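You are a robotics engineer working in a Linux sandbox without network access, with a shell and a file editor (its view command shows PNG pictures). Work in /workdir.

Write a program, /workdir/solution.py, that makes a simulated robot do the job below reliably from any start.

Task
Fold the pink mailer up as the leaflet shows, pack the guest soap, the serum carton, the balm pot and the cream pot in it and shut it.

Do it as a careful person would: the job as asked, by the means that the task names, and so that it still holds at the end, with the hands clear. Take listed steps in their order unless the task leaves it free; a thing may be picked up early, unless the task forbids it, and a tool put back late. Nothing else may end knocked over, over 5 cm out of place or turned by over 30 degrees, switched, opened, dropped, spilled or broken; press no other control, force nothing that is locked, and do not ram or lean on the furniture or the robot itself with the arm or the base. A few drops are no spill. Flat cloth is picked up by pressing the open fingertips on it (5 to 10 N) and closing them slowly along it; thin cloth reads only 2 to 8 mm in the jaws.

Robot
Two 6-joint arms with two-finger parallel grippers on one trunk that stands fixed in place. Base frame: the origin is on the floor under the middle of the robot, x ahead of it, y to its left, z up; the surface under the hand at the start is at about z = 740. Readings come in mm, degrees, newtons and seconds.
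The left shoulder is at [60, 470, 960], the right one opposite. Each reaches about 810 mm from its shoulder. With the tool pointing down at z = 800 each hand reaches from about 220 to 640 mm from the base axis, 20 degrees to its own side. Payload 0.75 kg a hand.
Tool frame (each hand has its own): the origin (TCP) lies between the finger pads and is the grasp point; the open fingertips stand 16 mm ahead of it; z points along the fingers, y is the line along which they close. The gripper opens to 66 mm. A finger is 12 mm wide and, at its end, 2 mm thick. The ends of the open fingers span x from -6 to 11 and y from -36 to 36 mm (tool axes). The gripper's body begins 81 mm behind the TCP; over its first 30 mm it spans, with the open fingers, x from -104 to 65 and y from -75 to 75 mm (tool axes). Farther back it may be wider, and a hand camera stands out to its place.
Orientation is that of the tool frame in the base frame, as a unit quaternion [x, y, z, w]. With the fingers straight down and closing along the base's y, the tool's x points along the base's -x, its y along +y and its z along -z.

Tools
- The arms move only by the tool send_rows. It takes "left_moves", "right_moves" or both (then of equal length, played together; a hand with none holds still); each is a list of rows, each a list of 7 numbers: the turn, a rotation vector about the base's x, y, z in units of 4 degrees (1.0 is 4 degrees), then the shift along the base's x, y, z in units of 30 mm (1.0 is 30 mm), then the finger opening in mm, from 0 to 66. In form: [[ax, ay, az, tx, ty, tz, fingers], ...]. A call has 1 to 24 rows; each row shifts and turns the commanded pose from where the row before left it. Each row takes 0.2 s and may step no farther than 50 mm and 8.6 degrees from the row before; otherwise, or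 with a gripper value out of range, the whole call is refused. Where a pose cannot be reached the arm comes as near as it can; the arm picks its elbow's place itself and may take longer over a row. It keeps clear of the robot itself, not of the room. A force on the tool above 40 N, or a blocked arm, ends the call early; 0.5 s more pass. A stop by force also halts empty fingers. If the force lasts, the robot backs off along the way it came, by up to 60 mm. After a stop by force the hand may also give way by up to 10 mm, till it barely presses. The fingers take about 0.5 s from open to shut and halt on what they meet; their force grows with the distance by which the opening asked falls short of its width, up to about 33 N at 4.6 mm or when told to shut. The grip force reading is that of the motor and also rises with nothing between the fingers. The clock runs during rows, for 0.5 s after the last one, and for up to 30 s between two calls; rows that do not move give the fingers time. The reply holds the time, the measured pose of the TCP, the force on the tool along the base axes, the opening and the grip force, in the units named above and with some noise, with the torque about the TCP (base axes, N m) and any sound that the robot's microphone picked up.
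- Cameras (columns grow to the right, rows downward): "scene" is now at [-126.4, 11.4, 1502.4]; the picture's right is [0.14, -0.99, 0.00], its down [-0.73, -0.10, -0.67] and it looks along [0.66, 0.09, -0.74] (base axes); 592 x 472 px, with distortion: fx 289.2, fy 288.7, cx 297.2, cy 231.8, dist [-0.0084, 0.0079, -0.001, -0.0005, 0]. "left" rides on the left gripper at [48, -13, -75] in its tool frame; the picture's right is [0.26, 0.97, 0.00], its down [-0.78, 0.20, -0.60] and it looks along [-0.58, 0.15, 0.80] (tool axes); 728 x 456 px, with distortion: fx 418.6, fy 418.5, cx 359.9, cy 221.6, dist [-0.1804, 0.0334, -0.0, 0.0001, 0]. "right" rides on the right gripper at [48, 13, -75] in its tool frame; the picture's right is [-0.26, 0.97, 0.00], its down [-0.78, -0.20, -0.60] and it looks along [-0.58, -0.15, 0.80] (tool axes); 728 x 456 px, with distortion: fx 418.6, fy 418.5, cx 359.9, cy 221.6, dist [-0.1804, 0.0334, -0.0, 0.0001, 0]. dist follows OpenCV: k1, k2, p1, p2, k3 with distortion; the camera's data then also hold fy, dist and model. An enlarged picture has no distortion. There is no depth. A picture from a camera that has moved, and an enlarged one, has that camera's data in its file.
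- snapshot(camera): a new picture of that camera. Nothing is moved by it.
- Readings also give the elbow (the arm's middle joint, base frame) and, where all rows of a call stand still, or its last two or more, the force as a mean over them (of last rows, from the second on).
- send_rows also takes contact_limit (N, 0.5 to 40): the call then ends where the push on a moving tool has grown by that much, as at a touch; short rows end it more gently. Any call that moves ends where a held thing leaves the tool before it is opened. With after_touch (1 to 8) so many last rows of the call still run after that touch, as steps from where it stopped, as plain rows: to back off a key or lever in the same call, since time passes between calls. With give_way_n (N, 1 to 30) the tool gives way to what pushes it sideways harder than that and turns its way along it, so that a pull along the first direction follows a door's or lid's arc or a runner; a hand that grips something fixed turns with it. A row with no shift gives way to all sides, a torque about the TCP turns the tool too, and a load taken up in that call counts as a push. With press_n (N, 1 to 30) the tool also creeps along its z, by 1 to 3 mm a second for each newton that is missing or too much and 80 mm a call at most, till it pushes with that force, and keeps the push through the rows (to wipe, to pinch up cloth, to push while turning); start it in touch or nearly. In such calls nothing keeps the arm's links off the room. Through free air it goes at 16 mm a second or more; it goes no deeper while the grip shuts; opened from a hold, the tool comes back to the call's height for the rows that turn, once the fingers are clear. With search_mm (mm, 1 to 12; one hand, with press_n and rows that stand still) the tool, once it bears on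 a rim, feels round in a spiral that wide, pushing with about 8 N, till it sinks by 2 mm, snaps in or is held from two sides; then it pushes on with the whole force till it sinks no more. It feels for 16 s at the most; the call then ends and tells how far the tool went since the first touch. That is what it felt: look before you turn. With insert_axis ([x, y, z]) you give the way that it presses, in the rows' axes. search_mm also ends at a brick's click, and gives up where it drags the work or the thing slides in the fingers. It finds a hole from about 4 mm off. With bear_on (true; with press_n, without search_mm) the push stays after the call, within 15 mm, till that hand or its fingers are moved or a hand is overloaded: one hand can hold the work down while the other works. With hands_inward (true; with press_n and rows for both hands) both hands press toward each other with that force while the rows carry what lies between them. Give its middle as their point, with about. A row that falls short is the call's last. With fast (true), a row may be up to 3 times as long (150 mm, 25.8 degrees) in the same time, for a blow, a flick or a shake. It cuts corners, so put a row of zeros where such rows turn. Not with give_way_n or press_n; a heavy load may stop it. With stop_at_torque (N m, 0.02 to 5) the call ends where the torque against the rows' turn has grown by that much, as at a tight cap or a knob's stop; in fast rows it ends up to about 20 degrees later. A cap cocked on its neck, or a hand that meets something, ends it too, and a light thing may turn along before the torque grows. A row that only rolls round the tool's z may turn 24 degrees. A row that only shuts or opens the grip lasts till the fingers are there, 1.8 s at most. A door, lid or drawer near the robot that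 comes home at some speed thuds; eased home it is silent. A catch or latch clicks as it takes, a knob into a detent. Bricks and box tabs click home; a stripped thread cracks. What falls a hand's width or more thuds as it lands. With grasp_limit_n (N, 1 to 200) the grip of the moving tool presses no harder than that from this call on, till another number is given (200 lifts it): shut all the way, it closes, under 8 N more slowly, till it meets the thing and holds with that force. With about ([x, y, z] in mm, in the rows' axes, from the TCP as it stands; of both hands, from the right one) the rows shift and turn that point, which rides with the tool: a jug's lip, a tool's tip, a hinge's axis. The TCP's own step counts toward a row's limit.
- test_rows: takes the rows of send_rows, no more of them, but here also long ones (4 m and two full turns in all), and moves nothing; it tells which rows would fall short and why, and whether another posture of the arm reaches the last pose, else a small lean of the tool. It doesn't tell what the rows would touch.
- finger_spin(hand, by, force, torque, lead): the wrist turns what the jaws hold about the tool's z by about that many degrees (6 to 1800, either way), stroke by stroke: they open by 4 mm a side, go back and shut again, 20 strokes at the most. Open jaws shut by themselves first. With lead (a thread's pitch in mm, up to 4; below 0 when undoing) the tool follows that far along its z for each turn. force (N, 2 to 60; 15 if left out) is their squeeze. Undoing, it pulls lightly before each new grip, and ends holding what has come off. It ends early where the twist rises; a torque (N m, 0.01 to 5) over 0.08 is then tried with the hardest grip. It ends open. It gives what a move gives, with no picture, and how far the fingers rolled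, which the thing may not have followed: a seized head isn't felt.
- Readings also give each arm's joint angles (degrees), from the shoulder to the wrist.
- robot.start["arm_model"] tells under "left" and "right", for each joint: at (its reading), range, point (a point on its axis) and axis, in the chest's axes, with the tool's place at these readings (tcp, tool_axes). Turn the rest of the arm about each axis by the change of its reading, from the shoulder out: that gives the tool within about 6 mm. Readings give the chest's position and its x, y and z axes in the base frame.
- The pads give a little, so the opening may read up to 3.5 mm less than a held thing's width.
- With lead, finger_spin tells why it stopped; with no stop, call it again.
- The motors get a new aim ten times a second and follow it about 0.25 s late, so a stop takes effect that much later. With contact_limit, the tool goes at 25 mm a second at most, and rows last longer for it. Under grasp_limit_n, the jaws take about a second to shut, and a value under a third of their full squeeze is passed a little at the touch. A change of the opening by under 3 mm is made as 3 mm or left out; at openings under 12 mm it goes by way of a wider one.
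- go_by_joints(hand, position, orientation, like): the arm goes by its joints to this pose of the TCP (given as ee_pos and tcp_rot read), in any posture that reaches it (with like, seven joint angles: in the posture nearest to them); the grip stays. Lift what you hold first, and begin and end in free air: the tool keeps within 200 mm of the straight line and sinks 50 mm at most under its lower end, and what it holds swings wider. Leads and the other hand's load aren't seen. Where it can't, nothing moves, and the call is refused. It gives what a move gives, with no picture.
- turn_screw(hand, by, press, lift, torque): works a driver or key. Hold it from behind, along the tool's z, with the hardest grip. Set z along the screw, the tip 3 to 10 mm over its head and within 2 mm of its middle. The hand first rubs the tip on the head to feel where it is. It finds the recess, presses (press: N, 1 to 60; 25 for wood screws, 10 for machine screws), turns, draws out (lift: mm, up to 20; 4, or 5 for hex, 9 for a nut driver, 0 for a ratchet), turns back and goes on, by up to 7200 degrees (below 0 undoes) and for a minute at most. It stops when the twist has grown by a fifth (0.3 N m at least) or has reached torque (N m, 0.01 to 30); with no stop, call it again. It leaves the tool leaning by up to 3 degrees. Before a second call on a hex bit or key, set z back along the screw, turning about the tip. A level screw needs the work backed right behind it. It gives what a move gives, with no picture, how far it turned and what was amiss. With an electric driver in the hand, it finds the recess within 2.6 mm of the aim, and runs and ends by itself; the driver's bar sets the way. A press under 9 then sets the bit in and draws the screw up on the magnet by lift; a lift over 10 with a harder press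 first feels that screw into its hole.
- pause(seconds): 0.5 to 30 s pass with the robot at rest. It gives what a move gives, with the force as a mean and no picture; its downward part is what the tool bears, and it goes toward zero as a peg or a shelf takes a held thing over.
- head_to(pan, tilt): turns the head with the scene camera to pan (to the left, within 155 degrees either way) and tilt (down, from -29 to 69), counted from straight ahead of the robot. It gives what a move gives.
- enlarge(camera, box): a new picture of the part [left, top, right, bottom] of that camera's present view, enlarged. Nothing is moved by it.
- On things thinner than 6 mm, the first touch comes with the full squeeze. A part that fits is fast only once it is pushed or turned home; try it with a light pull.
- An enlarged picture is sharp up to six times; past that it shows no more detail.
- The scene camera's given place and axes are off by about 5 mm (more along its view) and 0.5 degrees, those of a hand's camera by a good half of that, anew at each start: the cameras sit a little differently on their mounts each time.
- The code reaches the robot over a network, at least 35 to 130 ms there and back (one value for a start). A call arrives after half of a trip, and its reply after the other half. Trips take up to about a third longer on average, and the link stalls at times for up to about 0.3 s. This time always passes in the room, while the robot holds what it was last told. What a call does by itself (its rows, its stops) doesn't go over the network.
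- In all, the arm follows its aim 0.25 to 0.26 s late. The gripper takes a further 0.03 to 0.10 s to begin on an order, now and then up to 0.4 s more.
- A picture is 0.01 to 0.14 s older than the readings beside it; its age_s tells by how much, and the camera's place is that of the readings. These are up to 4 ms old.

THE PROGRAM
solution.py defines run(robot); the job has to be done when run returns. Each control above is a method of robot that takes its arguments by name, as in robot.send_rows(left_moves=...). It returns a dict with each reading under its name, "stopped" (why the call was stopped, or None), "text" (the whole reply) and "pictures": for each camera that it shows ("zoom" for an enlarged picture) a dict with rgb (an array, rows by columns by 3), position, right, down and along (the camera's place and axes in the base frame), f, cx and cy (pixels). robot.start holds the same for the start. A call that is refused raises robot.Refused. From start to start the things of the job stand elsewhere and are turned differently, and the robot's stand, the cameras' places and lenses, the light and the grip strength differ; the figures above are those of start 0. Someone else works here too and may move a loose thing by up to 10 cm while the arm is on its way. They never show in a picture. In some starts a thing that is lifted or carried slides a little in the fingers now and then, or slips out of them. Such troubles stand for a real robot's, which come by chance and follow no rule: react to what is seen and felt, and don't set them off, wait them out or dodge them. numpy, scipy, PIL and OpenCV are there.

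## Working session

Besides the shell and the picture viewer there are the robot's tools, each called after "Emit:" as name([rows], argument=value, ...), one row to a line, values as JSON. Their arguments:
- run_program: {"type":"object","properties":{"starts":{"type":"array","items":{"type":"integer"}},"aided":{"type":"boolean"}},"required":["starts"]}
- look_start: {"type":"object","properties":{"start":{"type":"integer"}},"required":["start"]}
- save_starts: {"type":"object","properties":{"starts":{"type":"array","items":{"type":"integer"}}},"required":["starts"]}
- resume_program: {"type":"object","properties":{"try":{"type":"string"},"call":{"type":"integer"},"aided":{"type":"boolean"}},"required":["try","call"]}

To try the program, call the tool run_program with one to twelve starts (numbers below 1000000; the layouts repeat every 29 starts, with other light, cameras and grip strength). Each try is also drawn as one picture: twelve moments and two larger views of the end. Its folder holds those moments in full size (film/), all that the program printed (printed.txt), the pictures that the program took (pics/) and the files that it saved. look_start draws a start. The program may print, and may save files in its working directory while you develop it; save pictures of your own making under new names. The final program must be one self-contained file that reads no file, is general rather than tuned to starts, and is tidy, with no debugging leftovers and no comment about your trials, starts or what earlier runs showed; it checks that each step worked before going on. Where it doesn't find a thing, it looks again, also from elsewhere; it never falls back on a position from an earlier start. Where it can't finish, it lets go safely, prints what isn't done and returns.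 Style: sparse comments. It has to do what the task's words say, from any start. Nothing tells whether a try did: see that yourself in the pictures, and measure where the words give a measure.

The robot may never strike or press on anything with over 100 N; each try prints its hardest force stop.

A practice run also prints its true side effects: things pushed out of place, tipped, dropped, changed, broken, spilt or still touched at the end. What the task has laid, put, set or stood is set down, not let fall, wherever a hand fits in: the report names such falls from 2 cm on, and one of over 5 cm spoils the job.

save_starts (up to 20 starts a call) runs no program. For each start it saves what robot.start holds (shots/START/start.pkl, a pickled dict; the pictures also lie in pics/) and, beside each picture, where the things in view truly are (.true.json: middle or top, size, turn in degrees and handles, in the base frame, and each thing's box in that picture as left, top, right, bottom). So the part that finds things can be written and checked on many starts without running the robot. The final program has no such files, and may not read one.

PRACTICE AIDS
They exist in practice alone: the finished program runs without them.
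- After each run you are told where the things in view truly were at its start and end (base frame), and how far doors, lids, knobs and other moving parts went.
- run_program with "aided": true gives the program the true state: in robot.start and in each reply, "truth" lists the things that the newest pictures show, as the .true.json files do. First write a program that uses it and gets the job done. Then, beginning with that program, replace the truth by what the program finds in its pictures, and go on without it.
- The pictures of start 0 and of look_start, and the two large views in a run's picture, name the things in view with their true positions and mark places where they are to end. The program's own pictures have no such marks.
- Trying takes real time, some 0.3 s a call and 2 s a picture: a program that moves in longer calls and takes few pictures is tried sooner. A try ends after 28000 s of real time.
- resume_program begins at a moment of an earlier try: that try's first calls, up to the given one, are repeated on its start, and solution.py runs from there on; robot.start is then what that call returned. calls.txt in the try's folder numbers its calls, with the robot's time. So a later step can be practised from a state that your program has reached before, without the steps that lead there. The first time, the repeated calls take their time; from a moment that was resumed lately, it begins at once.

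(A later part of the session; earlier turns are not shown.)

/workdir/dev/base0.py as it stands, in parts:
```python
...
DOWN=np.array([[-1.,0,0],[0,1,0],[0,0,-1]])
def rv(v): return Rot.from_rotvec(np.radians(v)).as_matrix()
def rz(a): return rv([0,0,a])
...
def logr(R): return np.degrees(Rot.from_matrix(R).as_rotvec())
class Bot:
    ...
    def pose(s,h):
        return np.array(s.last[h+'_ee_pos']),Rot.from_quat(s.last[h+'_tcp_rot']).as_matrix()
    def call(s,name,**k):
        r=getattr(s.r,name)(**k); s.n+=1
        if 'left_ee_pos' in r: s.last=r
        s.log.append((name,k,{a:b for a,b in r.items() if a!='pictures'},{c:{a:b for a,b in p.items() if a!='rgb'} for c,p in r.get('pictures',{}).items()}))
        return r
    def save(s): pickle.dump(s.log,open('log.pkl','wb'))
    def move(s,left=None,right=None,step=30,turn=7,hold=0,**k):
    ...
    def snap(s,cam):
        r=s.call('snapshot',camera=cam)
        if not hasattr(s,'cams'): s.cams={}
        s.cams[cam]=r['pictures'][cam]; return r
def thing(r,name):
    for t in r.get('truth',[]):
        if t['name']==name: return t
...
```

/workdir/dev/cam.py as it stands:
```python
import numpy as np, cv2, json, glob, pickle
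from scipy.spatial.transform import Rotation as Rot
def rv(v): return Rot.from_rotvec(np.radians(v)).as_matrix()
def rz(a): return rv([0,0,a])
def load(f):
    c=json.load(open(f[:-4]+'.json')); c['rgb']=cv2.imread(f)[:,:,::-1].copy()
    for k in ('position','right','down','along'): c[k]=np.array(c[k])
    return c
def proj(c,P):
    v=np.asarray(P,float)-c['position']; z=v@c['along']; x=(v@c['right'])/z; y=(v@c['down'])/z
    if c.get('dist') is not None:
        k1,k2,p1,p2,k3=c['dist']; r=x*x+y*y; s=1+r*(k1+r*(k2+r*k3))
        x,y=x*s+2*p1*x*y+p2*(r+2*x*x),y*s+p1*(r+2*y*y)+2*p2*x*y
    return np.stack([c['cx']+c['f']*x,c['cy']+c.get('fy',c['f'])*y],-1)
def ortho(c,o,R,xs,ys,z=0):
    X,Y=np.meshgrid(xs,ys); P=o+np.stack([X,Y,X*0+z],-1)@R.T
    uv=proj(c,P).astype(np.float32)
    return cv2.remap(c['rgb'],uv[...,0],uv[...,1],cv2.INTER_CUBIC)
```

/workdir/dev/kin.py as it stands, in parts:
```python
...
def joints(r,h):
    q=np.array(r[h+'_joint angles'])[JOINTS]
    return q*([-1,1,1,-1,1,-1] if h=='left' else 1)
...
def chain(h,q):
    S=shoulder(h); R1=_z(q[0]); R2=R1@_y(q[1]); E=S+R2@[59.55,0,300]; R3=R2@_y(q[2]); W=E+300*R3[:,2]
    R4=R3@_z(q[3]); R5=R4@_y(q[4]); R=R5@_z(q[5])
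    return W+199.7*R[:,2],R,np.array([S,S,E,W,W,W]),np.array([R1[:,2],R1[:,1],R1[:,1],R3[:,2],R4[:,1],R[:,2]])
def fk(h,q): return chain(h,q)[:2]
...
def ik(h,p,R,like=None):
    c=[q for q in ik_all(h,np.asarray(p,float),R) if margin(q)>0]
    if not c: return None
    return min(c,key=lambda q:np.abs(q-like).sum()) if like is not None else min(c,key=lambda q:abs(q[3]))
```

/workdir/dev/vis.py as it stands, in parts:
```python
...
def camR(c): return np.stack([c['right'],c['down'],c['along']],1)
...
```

```bash
cd /workdir/dev; cat >> kin.py <<'E'
def gravity(h,q):
    p,R,P,A=chain(h,q); S,E,W=P[0],P[2],P[3]
    C=[(S+.68*(E-S),.83,1),(E+.35*(W-E),.30,2),(E+.83*(W-E),.37,3),(W+45*R[:,2],.12,4),(p+R@[-22,0,-105],.42+.17,5)]
    return np.array([sum(m*A[i]@np.cross(c-P[i],[0,0,-9.81e-3]) for c,m,k in C if k>=i) for i in range(6)])
E
cat > cal2.py <<'E'
from cam import *
from scipy.optimize import least_squares
exec(open('base0.py').read()); exec(open('kin.py').read()); exec(open('vis.py').read())
np.set_printoptions(precision=2)
D=pickle.load(open('../tmp/cal.pkl','rb'))
for (s,h),V in D.items():
  for v in V:
    r=v['r']; v['p']=np.array(r[h+'_ee_pos']); v['R']=Rot.from_quat(r[h+'_tcp_rot']).as_matrix(); v['q']=joints(r,h); v['g']=gravity(h,v['q'])
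  for mode in (0,1,2):
    def res(x,raw=False):
        out=[]
        for v in V:
            q=v['q']; dq=x[:6].copy()
            if mode>=1: dq+=x[15:21]*v['g']
            if mode>=2: dq+=x[21:27]*np.tanh(v['g']/0.02)
            p0,R0=fk(h,q); p1,R1=fk(h,q+dq); dR=R1@R0.T
            c=v['c']; t=p1+dR@(c['position']-p0)+R1@x[6:9]; Rc=dR@camR(c)@rv(x[9:12])
            Rm=v['Rm']@rz(x[14]); o=v['o']+[x[12],x[13],0]
            tt=o+Rm@v['F']['t']; Rt=Rm@v['F']['R']
            e=Rt@Rc.T
            out.append(np.r_[tt+e@(p1-t)-p1,logr(e)*4])
        if raw: return np.array(out)
        return np.r_[np.ravel(out),x[:6]*.1,x[6:9]*.15,x[9:12]*1.,x[12:15]*[1,1,1],x[15:]*.1]
    r=least_squares(res,np.zeros(27)); e=res(r.x,True)
    print(s,h,mode,'rms',e.std(0)/[1,1,1,4,4,4],'dq',r.x[:6],'cam',r.x[6:12],'blank',r.x[12:15]); 
    if mode: print('        ',r.x[15:21],r.x[21:])
E
python3 cal2.py
```

```text
2 right 0 rms [0.41 0.42 0.42 0.1  0.08 0.06] dq [ 1.01  0.04  0.02 -1.58 -1.23  3.  ] cam [-0.33 -0.62 -0.18 -0.34  0.05  0.1 ] blank [0.67 0.73 0.49]
2 right 1 rms [0.41 0.38 0.38 0.09 0.09 0.06] dq [ 1.01 -0.07 -0.04 -1.58 -1.29  3.01] cam [-0.28 -0.65 -0.45 -0.33  0.05  0.11] blank [0.53 0.55 0.49]
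         [ 0.    0.01  0.05 -0.08 -0.37  1.61] [0. 0. 0. 0. 0. 0.]
2 right 2 rms [0.4  0.39 0.37 0.08 0.09 0.04] dq [ 1.01 -0.03 -0.06 -1.56 -1.3   3.02] cam [-0.26 -0.64 -0.5  -0.31  0.05  0.11] blank [0.52 0.54 0.48]
         [-0.    0.01  0.08  0.25 -0.58  5.72] [-0.   -0.03 -0.06 -0.07  0.02 -0.18]
2 left 0 rms [0.26 0.28 0.38 0.05 0.06 0.06] dq [-0.37  0.06 -0.31  0.36 -0.74  2.34] cam [ 3.42 -1.12 -2.38  0.22 -0.37 -0.25] blank [ 0.43 -0.88 -0.4 ]
2 left 1 rms [0.26 0.24 0.37 0.06 0.04 0.06] dq [-0.38 -0.01 -0.97  0.39 -0.76  2.35] cam [ 3.37 -1.11 -2.15  0.21 -0.39 -0.26] blank [ 0.37 -0.73 -0.41]
         [ 0.   -0.    0.22  0.29  0.06  0.23] [0. 0. 0. 0. 0. 0.]
2 left 2 rms [0.26 0.24 0.37 0.06 0.04 0.06] dq [-0.38 -0.   -0.47  0.38 -0.77  2.36] cam [ 3.37 -1.11 -2.18  0.21 -0.39 -0.26] blank [ 0.36 -0.73 -0.41]
         [-0.   -0.    0.21  0.21  0.02  1.26] [-0.   -0.   -0.47  0.01  0.01 -0.06]
5 right 0 rms [0.34 0.31 0.35 0.05 0.07 0.05] dq [-0.78 -0.31  0.34  2.48 -0.61 -1.31] cam [-0.54 -1.88  7.31 -0.12  0.14  0.14] blank [1.45 1.29 0.31]
5 right 1 rms [0.35 0.33 0.26 0.06 0.06 0.04] dq [-0.78 -0.59 -0.02  2.47 -0.66 -1.3 ] cam [-0.59 -1.87  7.28 -0.11  0.16  0.15] blank [1.14 1.   0.3 ]
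         [ 0.    0.03  0.15  0.15 -0.2   0.77] [0. 0. 0. 0. 0. 0.]
5 right 2 rms [0.36 0.33 0.26 0.06 0.05 0.04] dq [-0.78 -0.3  -0.03  2.47 -0.67 -1.3 ] cam [-0.57 -1.88  7.23 -0.11  0.16  0.15] blank [1.13 0.99 0.3 ]
         [0.   0.03 0.17 0.08 0.1  0.61] [-0.   -0.3  -0.03  0.01 -0.04  0.01]
5 left 0 rms [0.27 0.29 0.14 0.06 0.06 0.04] dq [-0.23  0.45 -0.34  0.77  0.16 -0.11] cam [-0.29 -1.92 -2.88 -0.15 -0.1  -0.03] blank [-0.19  0.3   0.13]
5 left 1 rms [0.27 0.28 0.14 0.06 0.05 0.03] dq [-0.23  0.48 -0.11  0.76  0.19 -0.12] cam [-0.25 -1.92 -3.12 -0.14 -0.09 -0.03] blank [-0.18  0.28  0.14]
         [ 0.    0.   -0.08 -0.24 -0.15  0.75] [0. 0. 0. 0. 0. 0.]
5 left 2 rms [0.27 0.28 0.14 0.06 0.05 0.03] dq [-0.23  0.24 -0.06  0.76  0.09 -0.13] cam [-0.25 -1.92 -3.11 -0.14 -0.09 -0.03] blank [-0.17  0.27  0.14]
         [ 0.    0.   -0.08 -0.21 -0.15  0.19] [ 0.    0.24 -0.06 -0.    0.09  0.03]
9 right 0 rms [0.53 0.38 0.33 0.08 0.1  0.09] dq [ 2.43  0.17 -0.16 -6.31 -0.26  2.81] cam [-1.51 -1.38  1.9  -0.06 -0.01  0.01] blank [-0.6  -0.96  0.55]
9 right 1 rms [0.51 0.34 0.35 0.06 0.07 0.1 ] dq [ 2.44  0.05  0.41 -6.33 -0.21  2.78] cam [-1.58 -1.39  2.31 -0.06 -0.01  0.02] blank [-0.68 -1.07  0.57]
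         [ 0.    0.01 -0.18  0.34  0.33  0.97] [0. 0. 0. 0. 0. 0.]
9 right 2 rms [0.5  0.35 0.35 0.06 0.07 0.1 ] dq [ 2.44  0.03  0.21 -6.34 -0.21  2.78] cam [-1.58 -1.39  2.31 -0.06 -0.01  0.02] blank [-0.69 -1.08  0.57]
         [ 0.    0.01 -0.18  0.26  0.67  1.32] [ 0.    0.03  0.21  0.02 -0.04 -0.02]
9 left 0 rms [0.62 0.68 0.49 0.06 0.09 0.04] dq [ 1.29  0.12 -0.14 -1.76  2.12  0.54] cam [0.29 1.6  0.88 0.18 0.12 0.03] blank [-1.04  1.7   0.76]
9 left 1 rms [0.62 0.67 0.47 0.07 0.09 0.04] dq [ 1.3   0.27 -0.03 -1.77  2.12  0.54] cam [0.28 1.58 0.77 0.19 0.12 0.04] blank [-0.96  1.55  0.76]
         [ 0.   -0.01 -0.05 -0.09  0.13  0.34] [0. 0. 0. 0. 0. 0.]
9 left 2 rms [0.61 0.68 0.48 0.07 0.09 0.04] dq [ 1.3   0.13  0.02 -1.77  2.11  0.54] cam [0.26 1.6  0.83 0.18 0.12 0.04] blank [-0.97  1.57  0.76]
         [ 0.   -0.01 -0.07 -0.1  -0.07  0.03] [0.   0.13 0.02 0.   0.05 0.02]
```

```bash
cd /workdir/dev; cat > servo.py <<'E'
from cam import *
from scipy.optimize import least_squares
exec(open('base0.py').read()); exec(open('kin.py').read())
np.set_printoptions(precision=2)
for s in (2,5,9):
  st=pickle.load(open(f'../shots/{s}/start.pkl','rb')); L=pickle.load(open(f'../runs/006_start{s}/log.pkl','rb'))
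  for h in ('right','left'):
    p0=np.array(st[h+'_ee_pos']);R0=Rot.from_quat(st[h+'_tcp_rot']).as_matrix()
    p=p0.copy();R=R0.copy(); S=[]; mv=False
    for n,k,r,_ in L:
        if n=='send_rows' and h+'_moves' in k:
            for row in k[h+'_moves']:
                pp,Rp=p,R
                p=p+np.array(row[3:6])*30; R=rv(np.array(row[:3])*4)@R
            mv=True
        if n=='pause' and mv:
            mv=False; q=joints(r,h); pm=np.array(r[h+'_ee_pos']);Rm=Rot.from_quat(r[h+'_tcp_rot']).as_matrix()
            d=ik(h,p,R,q)-ik(h,pp,Rp,q); _,_,P,A=chain(h,q)
            tau=np.cross(A,pm-P)@np.array(r[h+'_ft_force'])/1000+A@np.array(r[h+'_torque'])
            S.append((p,R,q,d,gravity(h,q),tau,ik(h,pm,Rm,q)))
    def E(x): return np.array([ik(h,p+x[:3],R@rv(x[3:6]),q)-q for p,R,q,d,g,t,q2 in S])
    G=np.array([v[4] for v in S]); Dn=np.tanh(np.array([v[3] for v in S])/0.1); T=np.array([v[5] for v in S])
    r=least_squares(lambda x:np.r_[(E(x)-G*x[6:12]-Dn*x[12:18]).ravel(),x*.01],np.zeros(18))
    print(s,h,'off',r.x[:6],'R0',logr(R0.T@DOWN),'\n   c',r.x[6:12],'fric',r.x[12:],'rms',r.fun[:-18].reshape(-1,6).std(0))
    e=E(r.x)-G*r.x[6:12]
    print('   tau/e Nm/deg',(T*e).sum(0)/(e*e).sum(0),'corr',np.array([np.corrcoef(T[:,i],e[:,i])[0,1] for i in range(6)]), 'q-ik',np.mean([v[2]-v[6] for v in S],0))
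    if s==5 and h=='left':
        for a,g,t,v in zip(E(r.x),G,T,S): print(a,g[1:5],t[:3],v[3][:3])
E
python3 servo.py
```

```text
2 right off [ 0.98  1.43 10.77 -1.41 -0.66 -0.12] R0 [-1.26 -0.69  0.34] 
   c [ 0.   -0.15 -0.11 -1.07  0.21 -3.29] fric [0.16 0.53 0.48 0.08 0.19 0.33] rms [0.19 0.31 0.18 0.13 0.16 0.18]
   tau/e Nm/deg [ 0.23  0.17 -1.36 -0.17  1.24 -0.09] corr [ 0.33  0.45 -0.87 -0.18  0.67 -0.77] q-ik [-0.    0.02 -0.02  0.01  0.03 -0.05]
2 left off [ 0.91  0.25  7.54  0.55 -1.14  0.  ] R0 [ 0.46 -1.26 -0.23] 
   c [ 0.   -0.17 -0.13 -1.4  -0.6   3.23] fric [0.14 0.69 0.51 0.12 0.11 0.22] rms [0.17 0.35 0.22 0.22 0.19 0.23]
   tau/e Nm/deg [ 0.07  0.13 -1.26 -0.12  0.82 -0.07] corr [ 0.03  0.33 -0.8  -0.29  0.28 -0.6 ] q-ik [ 0.01 -0.01  0.03 -0.04 -0.    0.07]
5 right off [ 2.69  2.26  9.64 -1.25 -1.03 -0.08] R0 [-1.03 -1.03  0.34] 
   c [ 0.   -0.1  -0.26 -0.76 -1.83 -0.  ] fric [0.2  0.6  0.54 0.11 0.09 0.37] rms [0.16 0.26 0.41 0.15 0.23 0.21]
   tau/e Nm/deg [-0.16  0.15 -0.98 -0.04  0.82 -0.06] corr [-0.24  0.34 -0.83  0.01  0.38 -0.77] q-ik [ 0.01 -0.    0.   -0.01  0.   -0.01]
5 left off [ 0.38 -0.11  6.93  0.63 -0.89 -0.2 ] R0 [ 0.69 -1.03 -0.23] 
   c [ 0.   -0.18 -0.14 -0.37 -0.6   0.72] fric [0.18 0.67 0.38 0.21 0.19 0.24] rms [0.1  0.4  0.52 0.16 0.36 0.17]
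   tau/e Nm/deg [-0.4  -0.14 -0.35 -0.09 -0.75 -0.09] corr [-0.29 -0.31 -0.25 -0.19 -0.41 -0.62] q-ik [-0.01  0.01 -0.03  0.01  0.04  0.06]
[ 0.59 -0.96 -0.22 -0.17 -0.09  0.45] [2.91 3.42 0.01 0.12] [-0.1   0.13 -0.35] [ 3.32 -0.1  -0.14]
[ 0.14 -1.07 -0.57  0.16 -0.5   0.18] [6.73 3.25 0.05 0.33] [ 0.04 -0.08  0.97] [-4.21  2.99 -0.82]
[-0.08 -0.49 -1.14  0.37  0.25  0.29] [ 7.14  3.41 -0.06  0.25] [0.15 0.08 0.8 ] [-1.87  0.85 -3.14]
[-0.16 -0.67 -0.86  0.29 -0.42  0.21] [ 7.45  3.27 -0.17  0.13] [ 0.01 -0.    0.82] [-0.32  0.82 -0.02]
[ 0.35 -0.72 -0.91 -0.21 -0.34  0.33] [ 7.79  3.42 -0.04  0.29] [-0.36 -0.28  0.36] [ 1.55  0.82 -1.88]
[-0.1  -0.71 -0.95 -0.01 -0.36  0.1 ] [ 7.81  3.44 -0.09  0.26] [ 0.86 -0.09  0.87] [-0.3  -0.04 -0.71]
[-0.02 -2.44 -0.87 -0.07 -0.12  0.49] [ 7.75  3.48 -0.25  0.18] [-0.15  1.21  0.78] [-1.16 -0.61 -0.76]
[ 0.3  -0.46 -1.45 -0.14  0.37 -0.23] [8.29 3.52 0.07 0.22] [-0.12  0.56  0.96] [ 0.8   0.62 -1.19]
[ 0.37 -0.69 -0.92 -0.35 -0.08 -0.41] [8.62 3.32 0.13 0.14] [-0.21  0.39  0.74] [ 0.53  1.79 -4.76]
[-0.07 -1.45  0.39  0.24 -0.91 -0.47] [8.87 3.45 0.09 0.17] [0.19 0.38 0.95] [-1.26  1.87  1.6 ]
[-0.03 -1.65 -1.68  0.33  0.98 -0.  ] [ 8.81  3.46 -0.17  0.15] [-0.58 -0.36 -1.22] [-2.81 -0.18  1.36]
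[ 0.4  -0.97 -0.47 -0.24 -0.39 -0.22] [ 8.95  3.54 -0.07  0.24] [-0.08  0.27  1.02] [ 0.83  0.68 -0.73]
[-0.14 -2.93  0.73  0.32 -0.59 -0.15] [ 8.92  3.55 -0.13  0.25] [-0.12  0.4  -0.44] [-0.69 -1.61  3.7 ]
[ 0.33 -2.4  -0.07  0.2  -0.28 -0.4 ] [ 8.71  3.54 -0.19  0.27] [-0.26 -0.31 -0.73] [ 0.21 -0.76  1.55]
[ 0.24 -2.   -0.13 -0.54 -0.38 -0.  ] [7.41 3.52 0.08 0.27] [ 0.26  0.22 -0.83] [ 1.6  -2.07  2.65]
[ 0.02 -2.12  0.22  0.32 -0.2  -0.09] [ 6.85  3.44 -0.04  0.4 ] [-0.49  0.73 -0.34] [-1.55 -0.58  1.55]
[-0.05 -0.66 -0.78  0.31 -0.25 -0.3 ] [ 7.16  3.33 -0.26  0.2 ] [0.19 0.1  0.45] [-3.85  2.14 -1.04]Traceback (most recent call last):
  File "/workdir/dev/servo.py", line 23, in <module>
    r=least_squares(lambda x:np.r_[(E(x)-G*x[6:12]-Dn*x[12:18]).ravel(),x*.01],np.zeros(18))
    return func(*args, **kwargs)
    result = trf(vector_fun.fun, vector_fun.jac, x0, f0, J0, lb, ub, ftol, xtol,
                 gtol, max_nfev, x_scale, loss_function, tr_solver,
                 tr_options.copy(), verbose, callback=callback_wrapped)
    return trf_no_bounds(
        fun, jac, x0, f0, J0, ftol, xtol, gtol, max_nfev, x_scale,
        loss_function, tr_solver, tr_options, verbose, callback=callback)
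    f_new = fun(x_new)
    self._update_fun()
    ~~~~~~~~~~~~~~~~^^
    self.f = self.fun_wrapped(xp_copy(self.x))
             ~~~~~~~~~~~~~~~~^^^^^^^^^^^^^^^^^
    return np.atleast_1d(self.fun(x))
                         ~~~~~~~~^^^
    return self.f(x, *self.args, **self.kwargs)
           ~~~~~~^^^^^^^^^^^^^^^^^^^^^^^^^^^^^^
  File "/workdir/dev/servo.py", line 23, in <lambda>
    r=least_squares(lambda x:np.r_[(E(x)-G*x[6:12]-Dn*x[12:18]).ravel(),x*.01],np.zeros(18))
                                    ~^^^
  File "/workdir/dev/servo.py", line 21, in E
    def E(x): return np.array([ik(h,p+x[:3],R@rv(x[3:6]),q)-q for p,R,q,d,g,t,q2 in S])
                               ~~~~~~~~~~~~~~~~~~~~~~~~~~~~^~
TypeError: unsupported operand type(s) for -: 'NoneType' and 'float'
```

```bash
cd /workdir/dev; cat > e5.py <<'E'
def run(robot):
    b=Bot(robot); h='right'; out=open('out.txt','w'); np.set_printoptions(precision=2)
    m=thing(robot.start,'pink mailer'); c=np.array(m['centre'])
    b.move(left=([330,480,1080],DOWN))
    def rep(tag):
        r=b.last; q=joints(r,h); pm,Rm=b.pose(h); q=ik(h,pm,Rm,q); _,_,P,A=chain(h,q)
        tau=np.cross(A,pm-P)@np.array(r[h+'_ft_force'])/1000+A@np.array(r[h+'_torque'])
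        print(tag,'e',ik(h,*b.cmd[h],q)-q,'tau',tau,'F',r[h+'_ft_force'],'dp',(pm-b.cmd[h][0]).round(1),'z',pm[2],file=out,flush=True)
    P=c+[0,0,120]
    r=b.call('go_by_joints',hand=h,position=P.tolist(),orientation=[0,1,0,0]); print(r['text'][-500:],file=out)
    b.cmd[h]=[P,DOWN]; rep('gbj'); print(gravity(h,joints(r,h)),file=out)
    q0=ik(h,P,DOWN)
    def qgo(q,hold=2):
        p,R=fk(h,q); b.move(**{h:(p,R,0)},step=8,turn=1,hold=hold)
    for sg in (1,-1,1):
        qgo(q0-sg*2); qgo(q0); rep('dir %d'%sg)
    b.call('pause',seconds=5); rep('after 5 s')
    for i in range(1,9): qgo(q0-i*0.25); rep('back %.2f'%(i*.25))
    b.move(**{h:(c+[0,0,40],DOWN,0)},step=10,hold=2); rep('above')
    for z in (30,25,20,15,10,5,0,-5,-10,0,10,20,30):
        b.move(**{h:(c+[0,0,z],DOWN,0)},step=5,hold=3); rep('z %d'%z)
    b.move(**{h:(c+[0,0,-5],DOWN,0)},step=5,hold=3); rep('z')
    for d in ([5,0],[10,0],[20,0],[30,0],[0,0],[0,5],[0,10],[0,20],[0,30]):
        b.move(**{h:(c+[*d,-5],DOWN,0)},step=5,hold=3); rep('xy %s'%d)
    r=b.snap('scene'); print(thing(r,'pink mailer'),file=out)
    b.move(**{h:(c+[0,0,100],DOWN,0)})
    b.save()
E
cat base0.py kin.py e5.py > ../solution.py
```

```text
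(no output)
```

Emit:
run_program(starts=[2], aided=true)

```text
start 2: the program ran to its end; ended at 76 s after 43 calls; force stops 3, the hardest at 48 N; side effects: none; picture: runs/007_start2/film.png
truly, at the start (base frame, mm): pink mailer middle [330.0, -135.0, 741.0], turned -88.0 degrees; guest soap middle [408.0, 217.0, 758.0], turned 80.0 degrees; pink mailer inside top [334.0, -135.0, 743.0], turned -88.0 degrees; serum carton middle [334.0, 325.0, 759.0], turned 71.0 degrees; balm pot middle [429.0, 307.0, 757.0], turned 86.0 degrees; cream pot middle [314.0, 237.0, 759.0], turned 64.0 degrees; pink mailer left front ear middle [242.0, -23.0, 741.0], turned to -0.0 degrees (shut 90.0, open 0.0); pink mailer left outer wall middle [326.0, -13.0, 741.0], turned to -0.0 degrees (shut 90.0, open 0.0); pink mailer left wall top middle [325.0, 20.0, 741.0], turned to 0.0 degrees (shut 90.0, open 0.0); pink mailer left inner wall middle [324.0, 51.0, 741.0], turned to 0.0 degrees (shut 90.0, open 0.0); pink mailer front wall middle [244.0, -138.0, 741.0], turned to 0.0 degrees (shut 90.0, open 0.0); pink mailer left back ear middle [410.0, -18.0, 741.0], turned to 0.0 degrees (shut 90.0, open 0.0); pink mailer back wall middle [415.0, -132.0, 741.0], turned to -0.0 degrees (shut 90.0, open 0.0); pink mailer left lid wing middle [497.0, -26.0, 741.0], turned to 0.0 degrees (shut 90.0, open 0.0); pink mailer right front ear middle [249.0, -253.0, 741.0], turned to -0.0 degrees (shut 90.0, open 0.0); pink mailer right outer wall middle [334.0, -258.0, 741.0], turned to -0.0 degrees (shut 90.0, open 0.0)
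truly, at the end (base frame, mm): pink mailer middle [348.0, -110.0, 742.0], turned -88.0 degrees; guest soap middle [408.0, 217.0, 758.0], turned 80.0 degrees; pink mailer inside top [352.0, -110.0, 743.0], turned -88.0 degrees; serum carton middle [334.0, 325.0, 759.0], turned 71.0 degrees; balm pot middle [429.0, 307.0, 757.0], turned 86.0 degrees; cream pot middle [314.0, 237.0, 759.0], turned 64.0 degrees; pink mailer front wall middle [263.0, -113.0, 742.0], turned to 0.1 degrees (shut 90.0, open 0.0); pink mailer right outer wall middle [352.0, -233.0, 742.0], turned to 0.0 degrees (shut 90.0, open 0.0); pink mailer back wall middle [433.0, -107.0, 742.0], turned to -0.0 degrees (shut 90.0, open 0.0); pink mailer right front ear middle [268.0, -228.0, 742.0], turned to 0.0 degrees (shut 90.0, open 0.0); pink mailer right wall top middle [353.0, -265.0, 742.0], turned to -0.0 degrees (shut 90.0, open 0.0); pink mailer left outer wall middle [344.0, 12.0, 742.0], turned to 0.1 degrees (shut 90.0, open 0.0); pink mailer right back ear middle [436.0, -222.0, 742.0], turned to 0.1 degrees (shut 90.0, open 0.0); pink mailer left front ear middle [260.0, 2.0, 742.0], turned to 0.0 degrees (shut 90.0, open 0.0); pink mailer left back ear middle [428.0, 7.0, 742.0], turned to 0.0 degrees (shut 90.0, open 0.0); pink mailer right inner wall middle [354.0, -297.0, 742.0], turned to -0.0 degrees (shut 90.0, open 0.0)
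truly, parts that move: pink mailer left front ear turns from 90 (shut) to 0 (open) degrees: -0 at the start, -0 to -0 on the way, 0 at the end; pink mailer left outer wall turns from 90 (shut) to 0 (open) degrees: -0 at the start, -0 to 0.2 on the way, 0.1 at the end; pink mailer left wall top turns from 90 (shut) to 0 (open) degrees: 0 at the start, 0 to 0 on the way, 0 at the end; pink mailer left inner wall turns from 90 (shut) to 0 (open) degrees: 0 at the start, 0 to 0 on the way, 0 at the end; pink mailer front wall turns from 90 (shut) to 0 (open) degrees: 0 at the start, 0 to 0.1 on the way, 0.1 at the end; pink mailer left back ear turns from 90 (shut) to 0 (open) degrees: 0 at the start, 0 to 0 on the way, 0 at the end; pink mailer back wall turns from 90 (shut) to 0 (open) degrees: -0 at the start, -0 to -0 on the way, -0 at the end; pink mailer left lid wing turns from 90 (shut) to 0 (open) degrees: 0 at the start, 0 to 0 on the way, 0 at the end
STOPPED stopped in row 4 (right hand): the force on the tool passed its limit at 47 N (the readings are from after the stop); the commanded pose is now the measured one
STOPPED stopped in row 3 (right hand): the force on the tool passed its limit at 48 N (the readings are from after the stop); the commanded pose is now the measured one
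STOPPED stopped in row 10 (right hand): the force on the tool passed its limit at 41 N (the readings are from after the stop); the commanded pose is now the measured one
```

```bash
cd /workdir; cat $(ls -d runs/* | tail -1)/out.txt
```

```text
les: [-1.9, -16.4, 0.0, 102.9, 0.2, 93.2, -1.7]
left_elbow: [31.9, 469.0, 1264.9]
right_ee_pos: [326.3, -137.1, 848.1]
right_tcp_rot: [0.0, 1.0, -0.013, -0.011]
right_ft_force: [1.4, 1.8, -1.0]
right_torque: [-0.04, -0.01, -0.03]
right_finger_gap: 66.0
right_grip_force: 0.0
right_joint angles: [51.3, 24.7, 0.0, 97.5, 0.1, 59.7, 51.2]
right_elbow: [171.9, -329.9, 1208.0]
chest position: [-0.1, 0.1, 959.9]
chest axes: [[1.0, 0.0, 0.0], [0.0, 1.0, 0.0], [0.0, 0.0, 1.0]]
head pan, tilt: [15.1, 66.0]
gbj e [-0.19 -1.73  0.   -0.06 -0.22 -0.15] tau [-0.02  0.2  -0.55 -0.01 -0.44  0.03] F [1.4, 1.8, -1.0] dp [ -3.7  -2.1 -12.9] z 848.1
[ 0.    6.28  2.85  0.08  0.06 -0.  ]
dir 1 e [ 0.29 -0.28 -0.24  0.03 -0.05  0.51] tau [ 0.07 -0.5  -0.51 -0.04 -0.14 -0.04] F [0.4, 0.6, 1.0] dp [ 0.4 -3.1 -3.2] z 857.8
dir -1 e [-0.31 -1.57 -1.09  0.01 -0.11 -0.65] tau [-0.13  0.64  0.45 -0.    0.06  0.05] F [0.0, -0.3, -1.4] dp [ -8.1  -6.5 -16.4] z 844.6
dir 1 e [ 0.27 -0.33 -0.19  0.13  0.02  0.31] tau [ 0.05 -0.48 -0.11 -0.02  0.14 -0.03] F [-0.4, -0.4, 1.3] dp [ 0.8 -2.8 -3.3] z 857.7
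after 5 s e [ 0.27 -0.34 -0.19  0.13  0.03  0.31] tau [-0.25 -0.58 -0.43 -0.18 -0.02 -0.07] F [0.8, -0.2, 1.4] dp [ 0.8 -2.8 -3.4] z 857.6
back 0.25 e [ 0.03 -0.59 -0.55 -0.12 -0.11  0.08] tau [-0.02 -0.08 -0.03 -0.02  0.01 -0.01] F [0.0, -0.1, 0.2] dp [-3.1 -3.6 -6.9] z 857.1
back 0.50 e [-0.15 -0.86 -0.7  -0.27 -0.37 -0.15] tau [0.09 0.16 0.63 0.08 0.38 0.05] F [-1.4, -1.2, 0.1] dp [-5.9 -4.2 -9.7] z 857.4
back 0.75 e [-0.34 -1.11 -0.97  0.13  0.   -0.34] tau [0.05 0.36 0.47 0.05 0.22 0.01] F [-0.6, -0.5, -0.5] dp [ -6.7  -4.6 -12.9] z 857.3
back 1.00 e [-0.29 -1.37 -0.92  0.03  0.02 -0.48] tau [0.22 0.27 0.26 0.08 0.08 0.01] F [-0.6, 0.1, -0.5] dp [ -6.6  -4.6 -14.8] z 858.6
back 1.25 e [-0.28 -1.57 -0.78 -0.26 -0.1  -0.1 ] tau [-0.07  0.75  0.71  0.03  0.19  0.04] F [-0.5, -0.7, -1.5] dp [ -7.   -3.9 -15.8] z 860.8
back 1.50 e [-0.32 -1.69 -0.86  0.01 -0.11 -0.3 ] tau [-0.49  0.35  0.22 -0.16  0.05  0.05] F [0.8, -0.6, -0.7] dp [ -7.1  -4.6 -17.2] z 862.6
back 1.75 e [-0.28 -1.75 -0.83  0.1  -0.11 -0.32] tau [0.37 1.24 0.77 0.16 0.03 0.01] F [-0.7, 0.5, -2.8] dp [ -6.6  -4.8 -17.7] z 865.4
back 2.00 e [-0.21 -1.57 -0.73 -0.08 -0.17 -0.39] tau [-0.13  0.65  0.71 -0.02  0.21  0.  ] F [-0.5, -1.0, -1.3] dp [ -6.1  -4.2 -15.9] z 870.5
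above e [ 0.16 -0.43 -0.16  0.03  0.01  0.26] tau [-0.39 -0.26 -0.36 -0.22 -0.11 -0.04] F [1.3, 0.0, 0.4] dp [-0.5 -2.7 -3.8] z 777.2
z 30 e [ 0.09 -0.34 -0.11  0.15 -0.04  0.1 ] tau [-0.06 -0.15 -0.15 -0.02 -0.03 -0.01] F [0.3, 0.1, 0.3] dp [-0.5 -2.3 -3. ] z 768.0
z 25 e [ 0.16 -0.37 -0.27  0.03  0.07  0.25] tau [-0.07 -0.38 -0.15 -0.07  0.05 -0.02] F [0.1, -0.2, 1.0] dp [-0.9 -3.1 -3.8] z 762.2
z 20 e [ 0.12 -0.02 -0.29  0.03 -0.26  0.21] tau [-0.72 -2.72 -0.68 -0.26  0.5  -0.05] F [0.2, -2.6, 7.5] dp [-1.2 -3.  -1.2] z 759.8
z 15 e [ 0.12  0.63 -0.26  0.03 -0.94  0.21] tau [-0.45 -5.57 -0.64 -0.1   1.51 -0.03] F [-3.0, -5.5, 16.5] dp [-1.1 -2.9  3.8] z 759.8
z 10 e [ 0.13  1.28 -0.17  0.05 -1.52  0.2 ] tau [-0.12 -9.13 -1.19 -0.01  2.34 -0.08] F [-5.8, -7.9, 26.7] dp [-0.4 -2.2  9. ] z 760.0
z 5 e [ 0.09  2.01 -0.33  0.13 -1.61  0.11] tau [  0.18 -10.95  -1.28   0.06   2.86  -0.14] F [-7.8, -9.5, 32.2] dp [ 0.3 -1.2 13.9] z 759.9
z 0 e [0. 0. 0. 0. 0. 0.] tau [ 0.23 -0.35 -0.11  0.07 -0.01  0.  ] F [-0.6, 0.1, 0.8] dp [0. 0. 0.] z 760.0
z -5 e [-0.15  3.21 -0.09  0.15 -1.42  0.2 ] tau [  0.18 -12.5   -1.61   0.12   3.04  -0.07] F [-8.9, -10.7, 36.1] dp [ 3.3  5.4 23.9] z 759.9
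z -10 e [0. 0. 0. 0. 0. 0.] tau [-0.26 -0.58 -0.24 -0.11  0.03 -0.01] F [0.4, -0.5, 1.4] dp [0. 0. 0.] z 760.0
z 0 e [-0.12  2.43  0.14 -0.02 -0.37  0.24] tau [ 0.07 -8.78 -2.    0.09  1.52 -0.01] F [-4.6, -5.5, 23.9] dp [ 4.7  7.3 18.9] z 759.9
z 10 e [-0.11  1.09  0.21  0.09  0.81  0.05] tau [ 0.04 -4.74 -3.23  0.01 -0.64 -0.04] F [1.7, 2.1, 9.5] dp [4.7 6.8 9.1] z 760.1
z 20 e [-0.13 -0.3   0.34  0.23 -0.06 -0.18] tau [ 0.29  0.37  0.22  0.11  0.02 -0.01] F [-0.6, 0.3, -0.8] dp [ 0.4  1.2 -1. ] z 760.0
z 30 e [-0.13 -1.    0.24  0.23  0.01 -0.17] tau [ 0.39  0.32 -0.22  0.13 -0.25  0.01] F [0.0, 1.5, -1.3] dp [-1.3 -1.  -6.6] z 764.4
z e [0. 0. 0. 0. 0. 0.] tau [ 0.05 -0.29  0.12  0.03  0.14  0.02] F [-0.7, -0.6, 1.0] dp [0. 0. 0.] z 760.3
xy [5, 0] e [-0.51  3.29 -0.3  -0.3  -1.09 -0.06] tau [  0.3  -11.17  -0.69   0.1    3.11  -0.1 ] F [-9.8, -11.5, 33.0] dp [ 0.3  7.7 23.9] z 759.9
xy [10, 0] e [-0.86  3.27 -0.28 -0.65 -0.99 -0.05] tau [  1.24 -11.31  -1.33   0.53   2.79   0.01] F [-10.5, -8.6, 32.3] dp [-2.1 10.3 24. ] z 760.0
xy [20, 0] e [-1.54  3.18 -0.25 -0.88 -0.76 -0.12] tau [  2.23 -11.5   -1.57   0.84   2.68   0.02] F [-12.1, -7.0, 32.0] dp [-6.1 14.7 23.8] z 759.8
xy [30, 0] e [-2.08  2.94  0.15 -0.79 -1.01 -0.39] tau [  2.03 -10.68  -1.61   0.79   2.4   -0.  ] F [-11.0, -6.4, 29.0] dp [-8.5 18.4 23.8] z 759.8
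xy [0, 0] e [ 0.8   2.14  1.93 -0.15  0.74  0.34] tau [-0.89 -9.73 -7.46 -0.16 -1.93  0.03] F [6.7, 5.1, 17.8] dp [20.1 15.3 23.9] z 759.9
xy [0, 5] e [1.14 2.54 1.07 0.1  1.03 0.27] tau [-1.07 -9.65 -5.96 -0.28 -1.05 -0.03] F [4.0, 1.0, 19.6] dp [20.1 10.4 23.9] z 759.9
xy [0, 10] e [1.49 2.75 0.71 0.25 0.51 0.39] tau [-1.34 -9.26 -4.46 -0.41 -0.13 -0.05] F [1.9, -2.5, 20.7] dp [20.2  5.7 24.2] z 760.2
xy [0, 20] e [ 2.06  3.    0.11  0.54 -0.46  0.42] tau [ -2.63 -11.    -2.52  -0.92   1.83  -0.13] F [-1.4, -11.2, 28.7] dp [20.1 -2.8 24. ] z 760.0
xy [0, 30] e [ 2.32  3.04 -0.02  0.61 -0.79  0.31] tau [ -2.96 -10.73  -1.7   -0.99   2.41  -0.12] F [-2.2, -13.3, 28.9] dp [21.  -5.7 24.2] z 760.2
{'name': 'pink mailer', 'centre': [352.0, -109.0, 741.0], 'size': [186.0, 113.0, 3.0], 'yaw': -88.0, 'tilt': 0, 'foot_top_z': [740.0, 743.0]}
```

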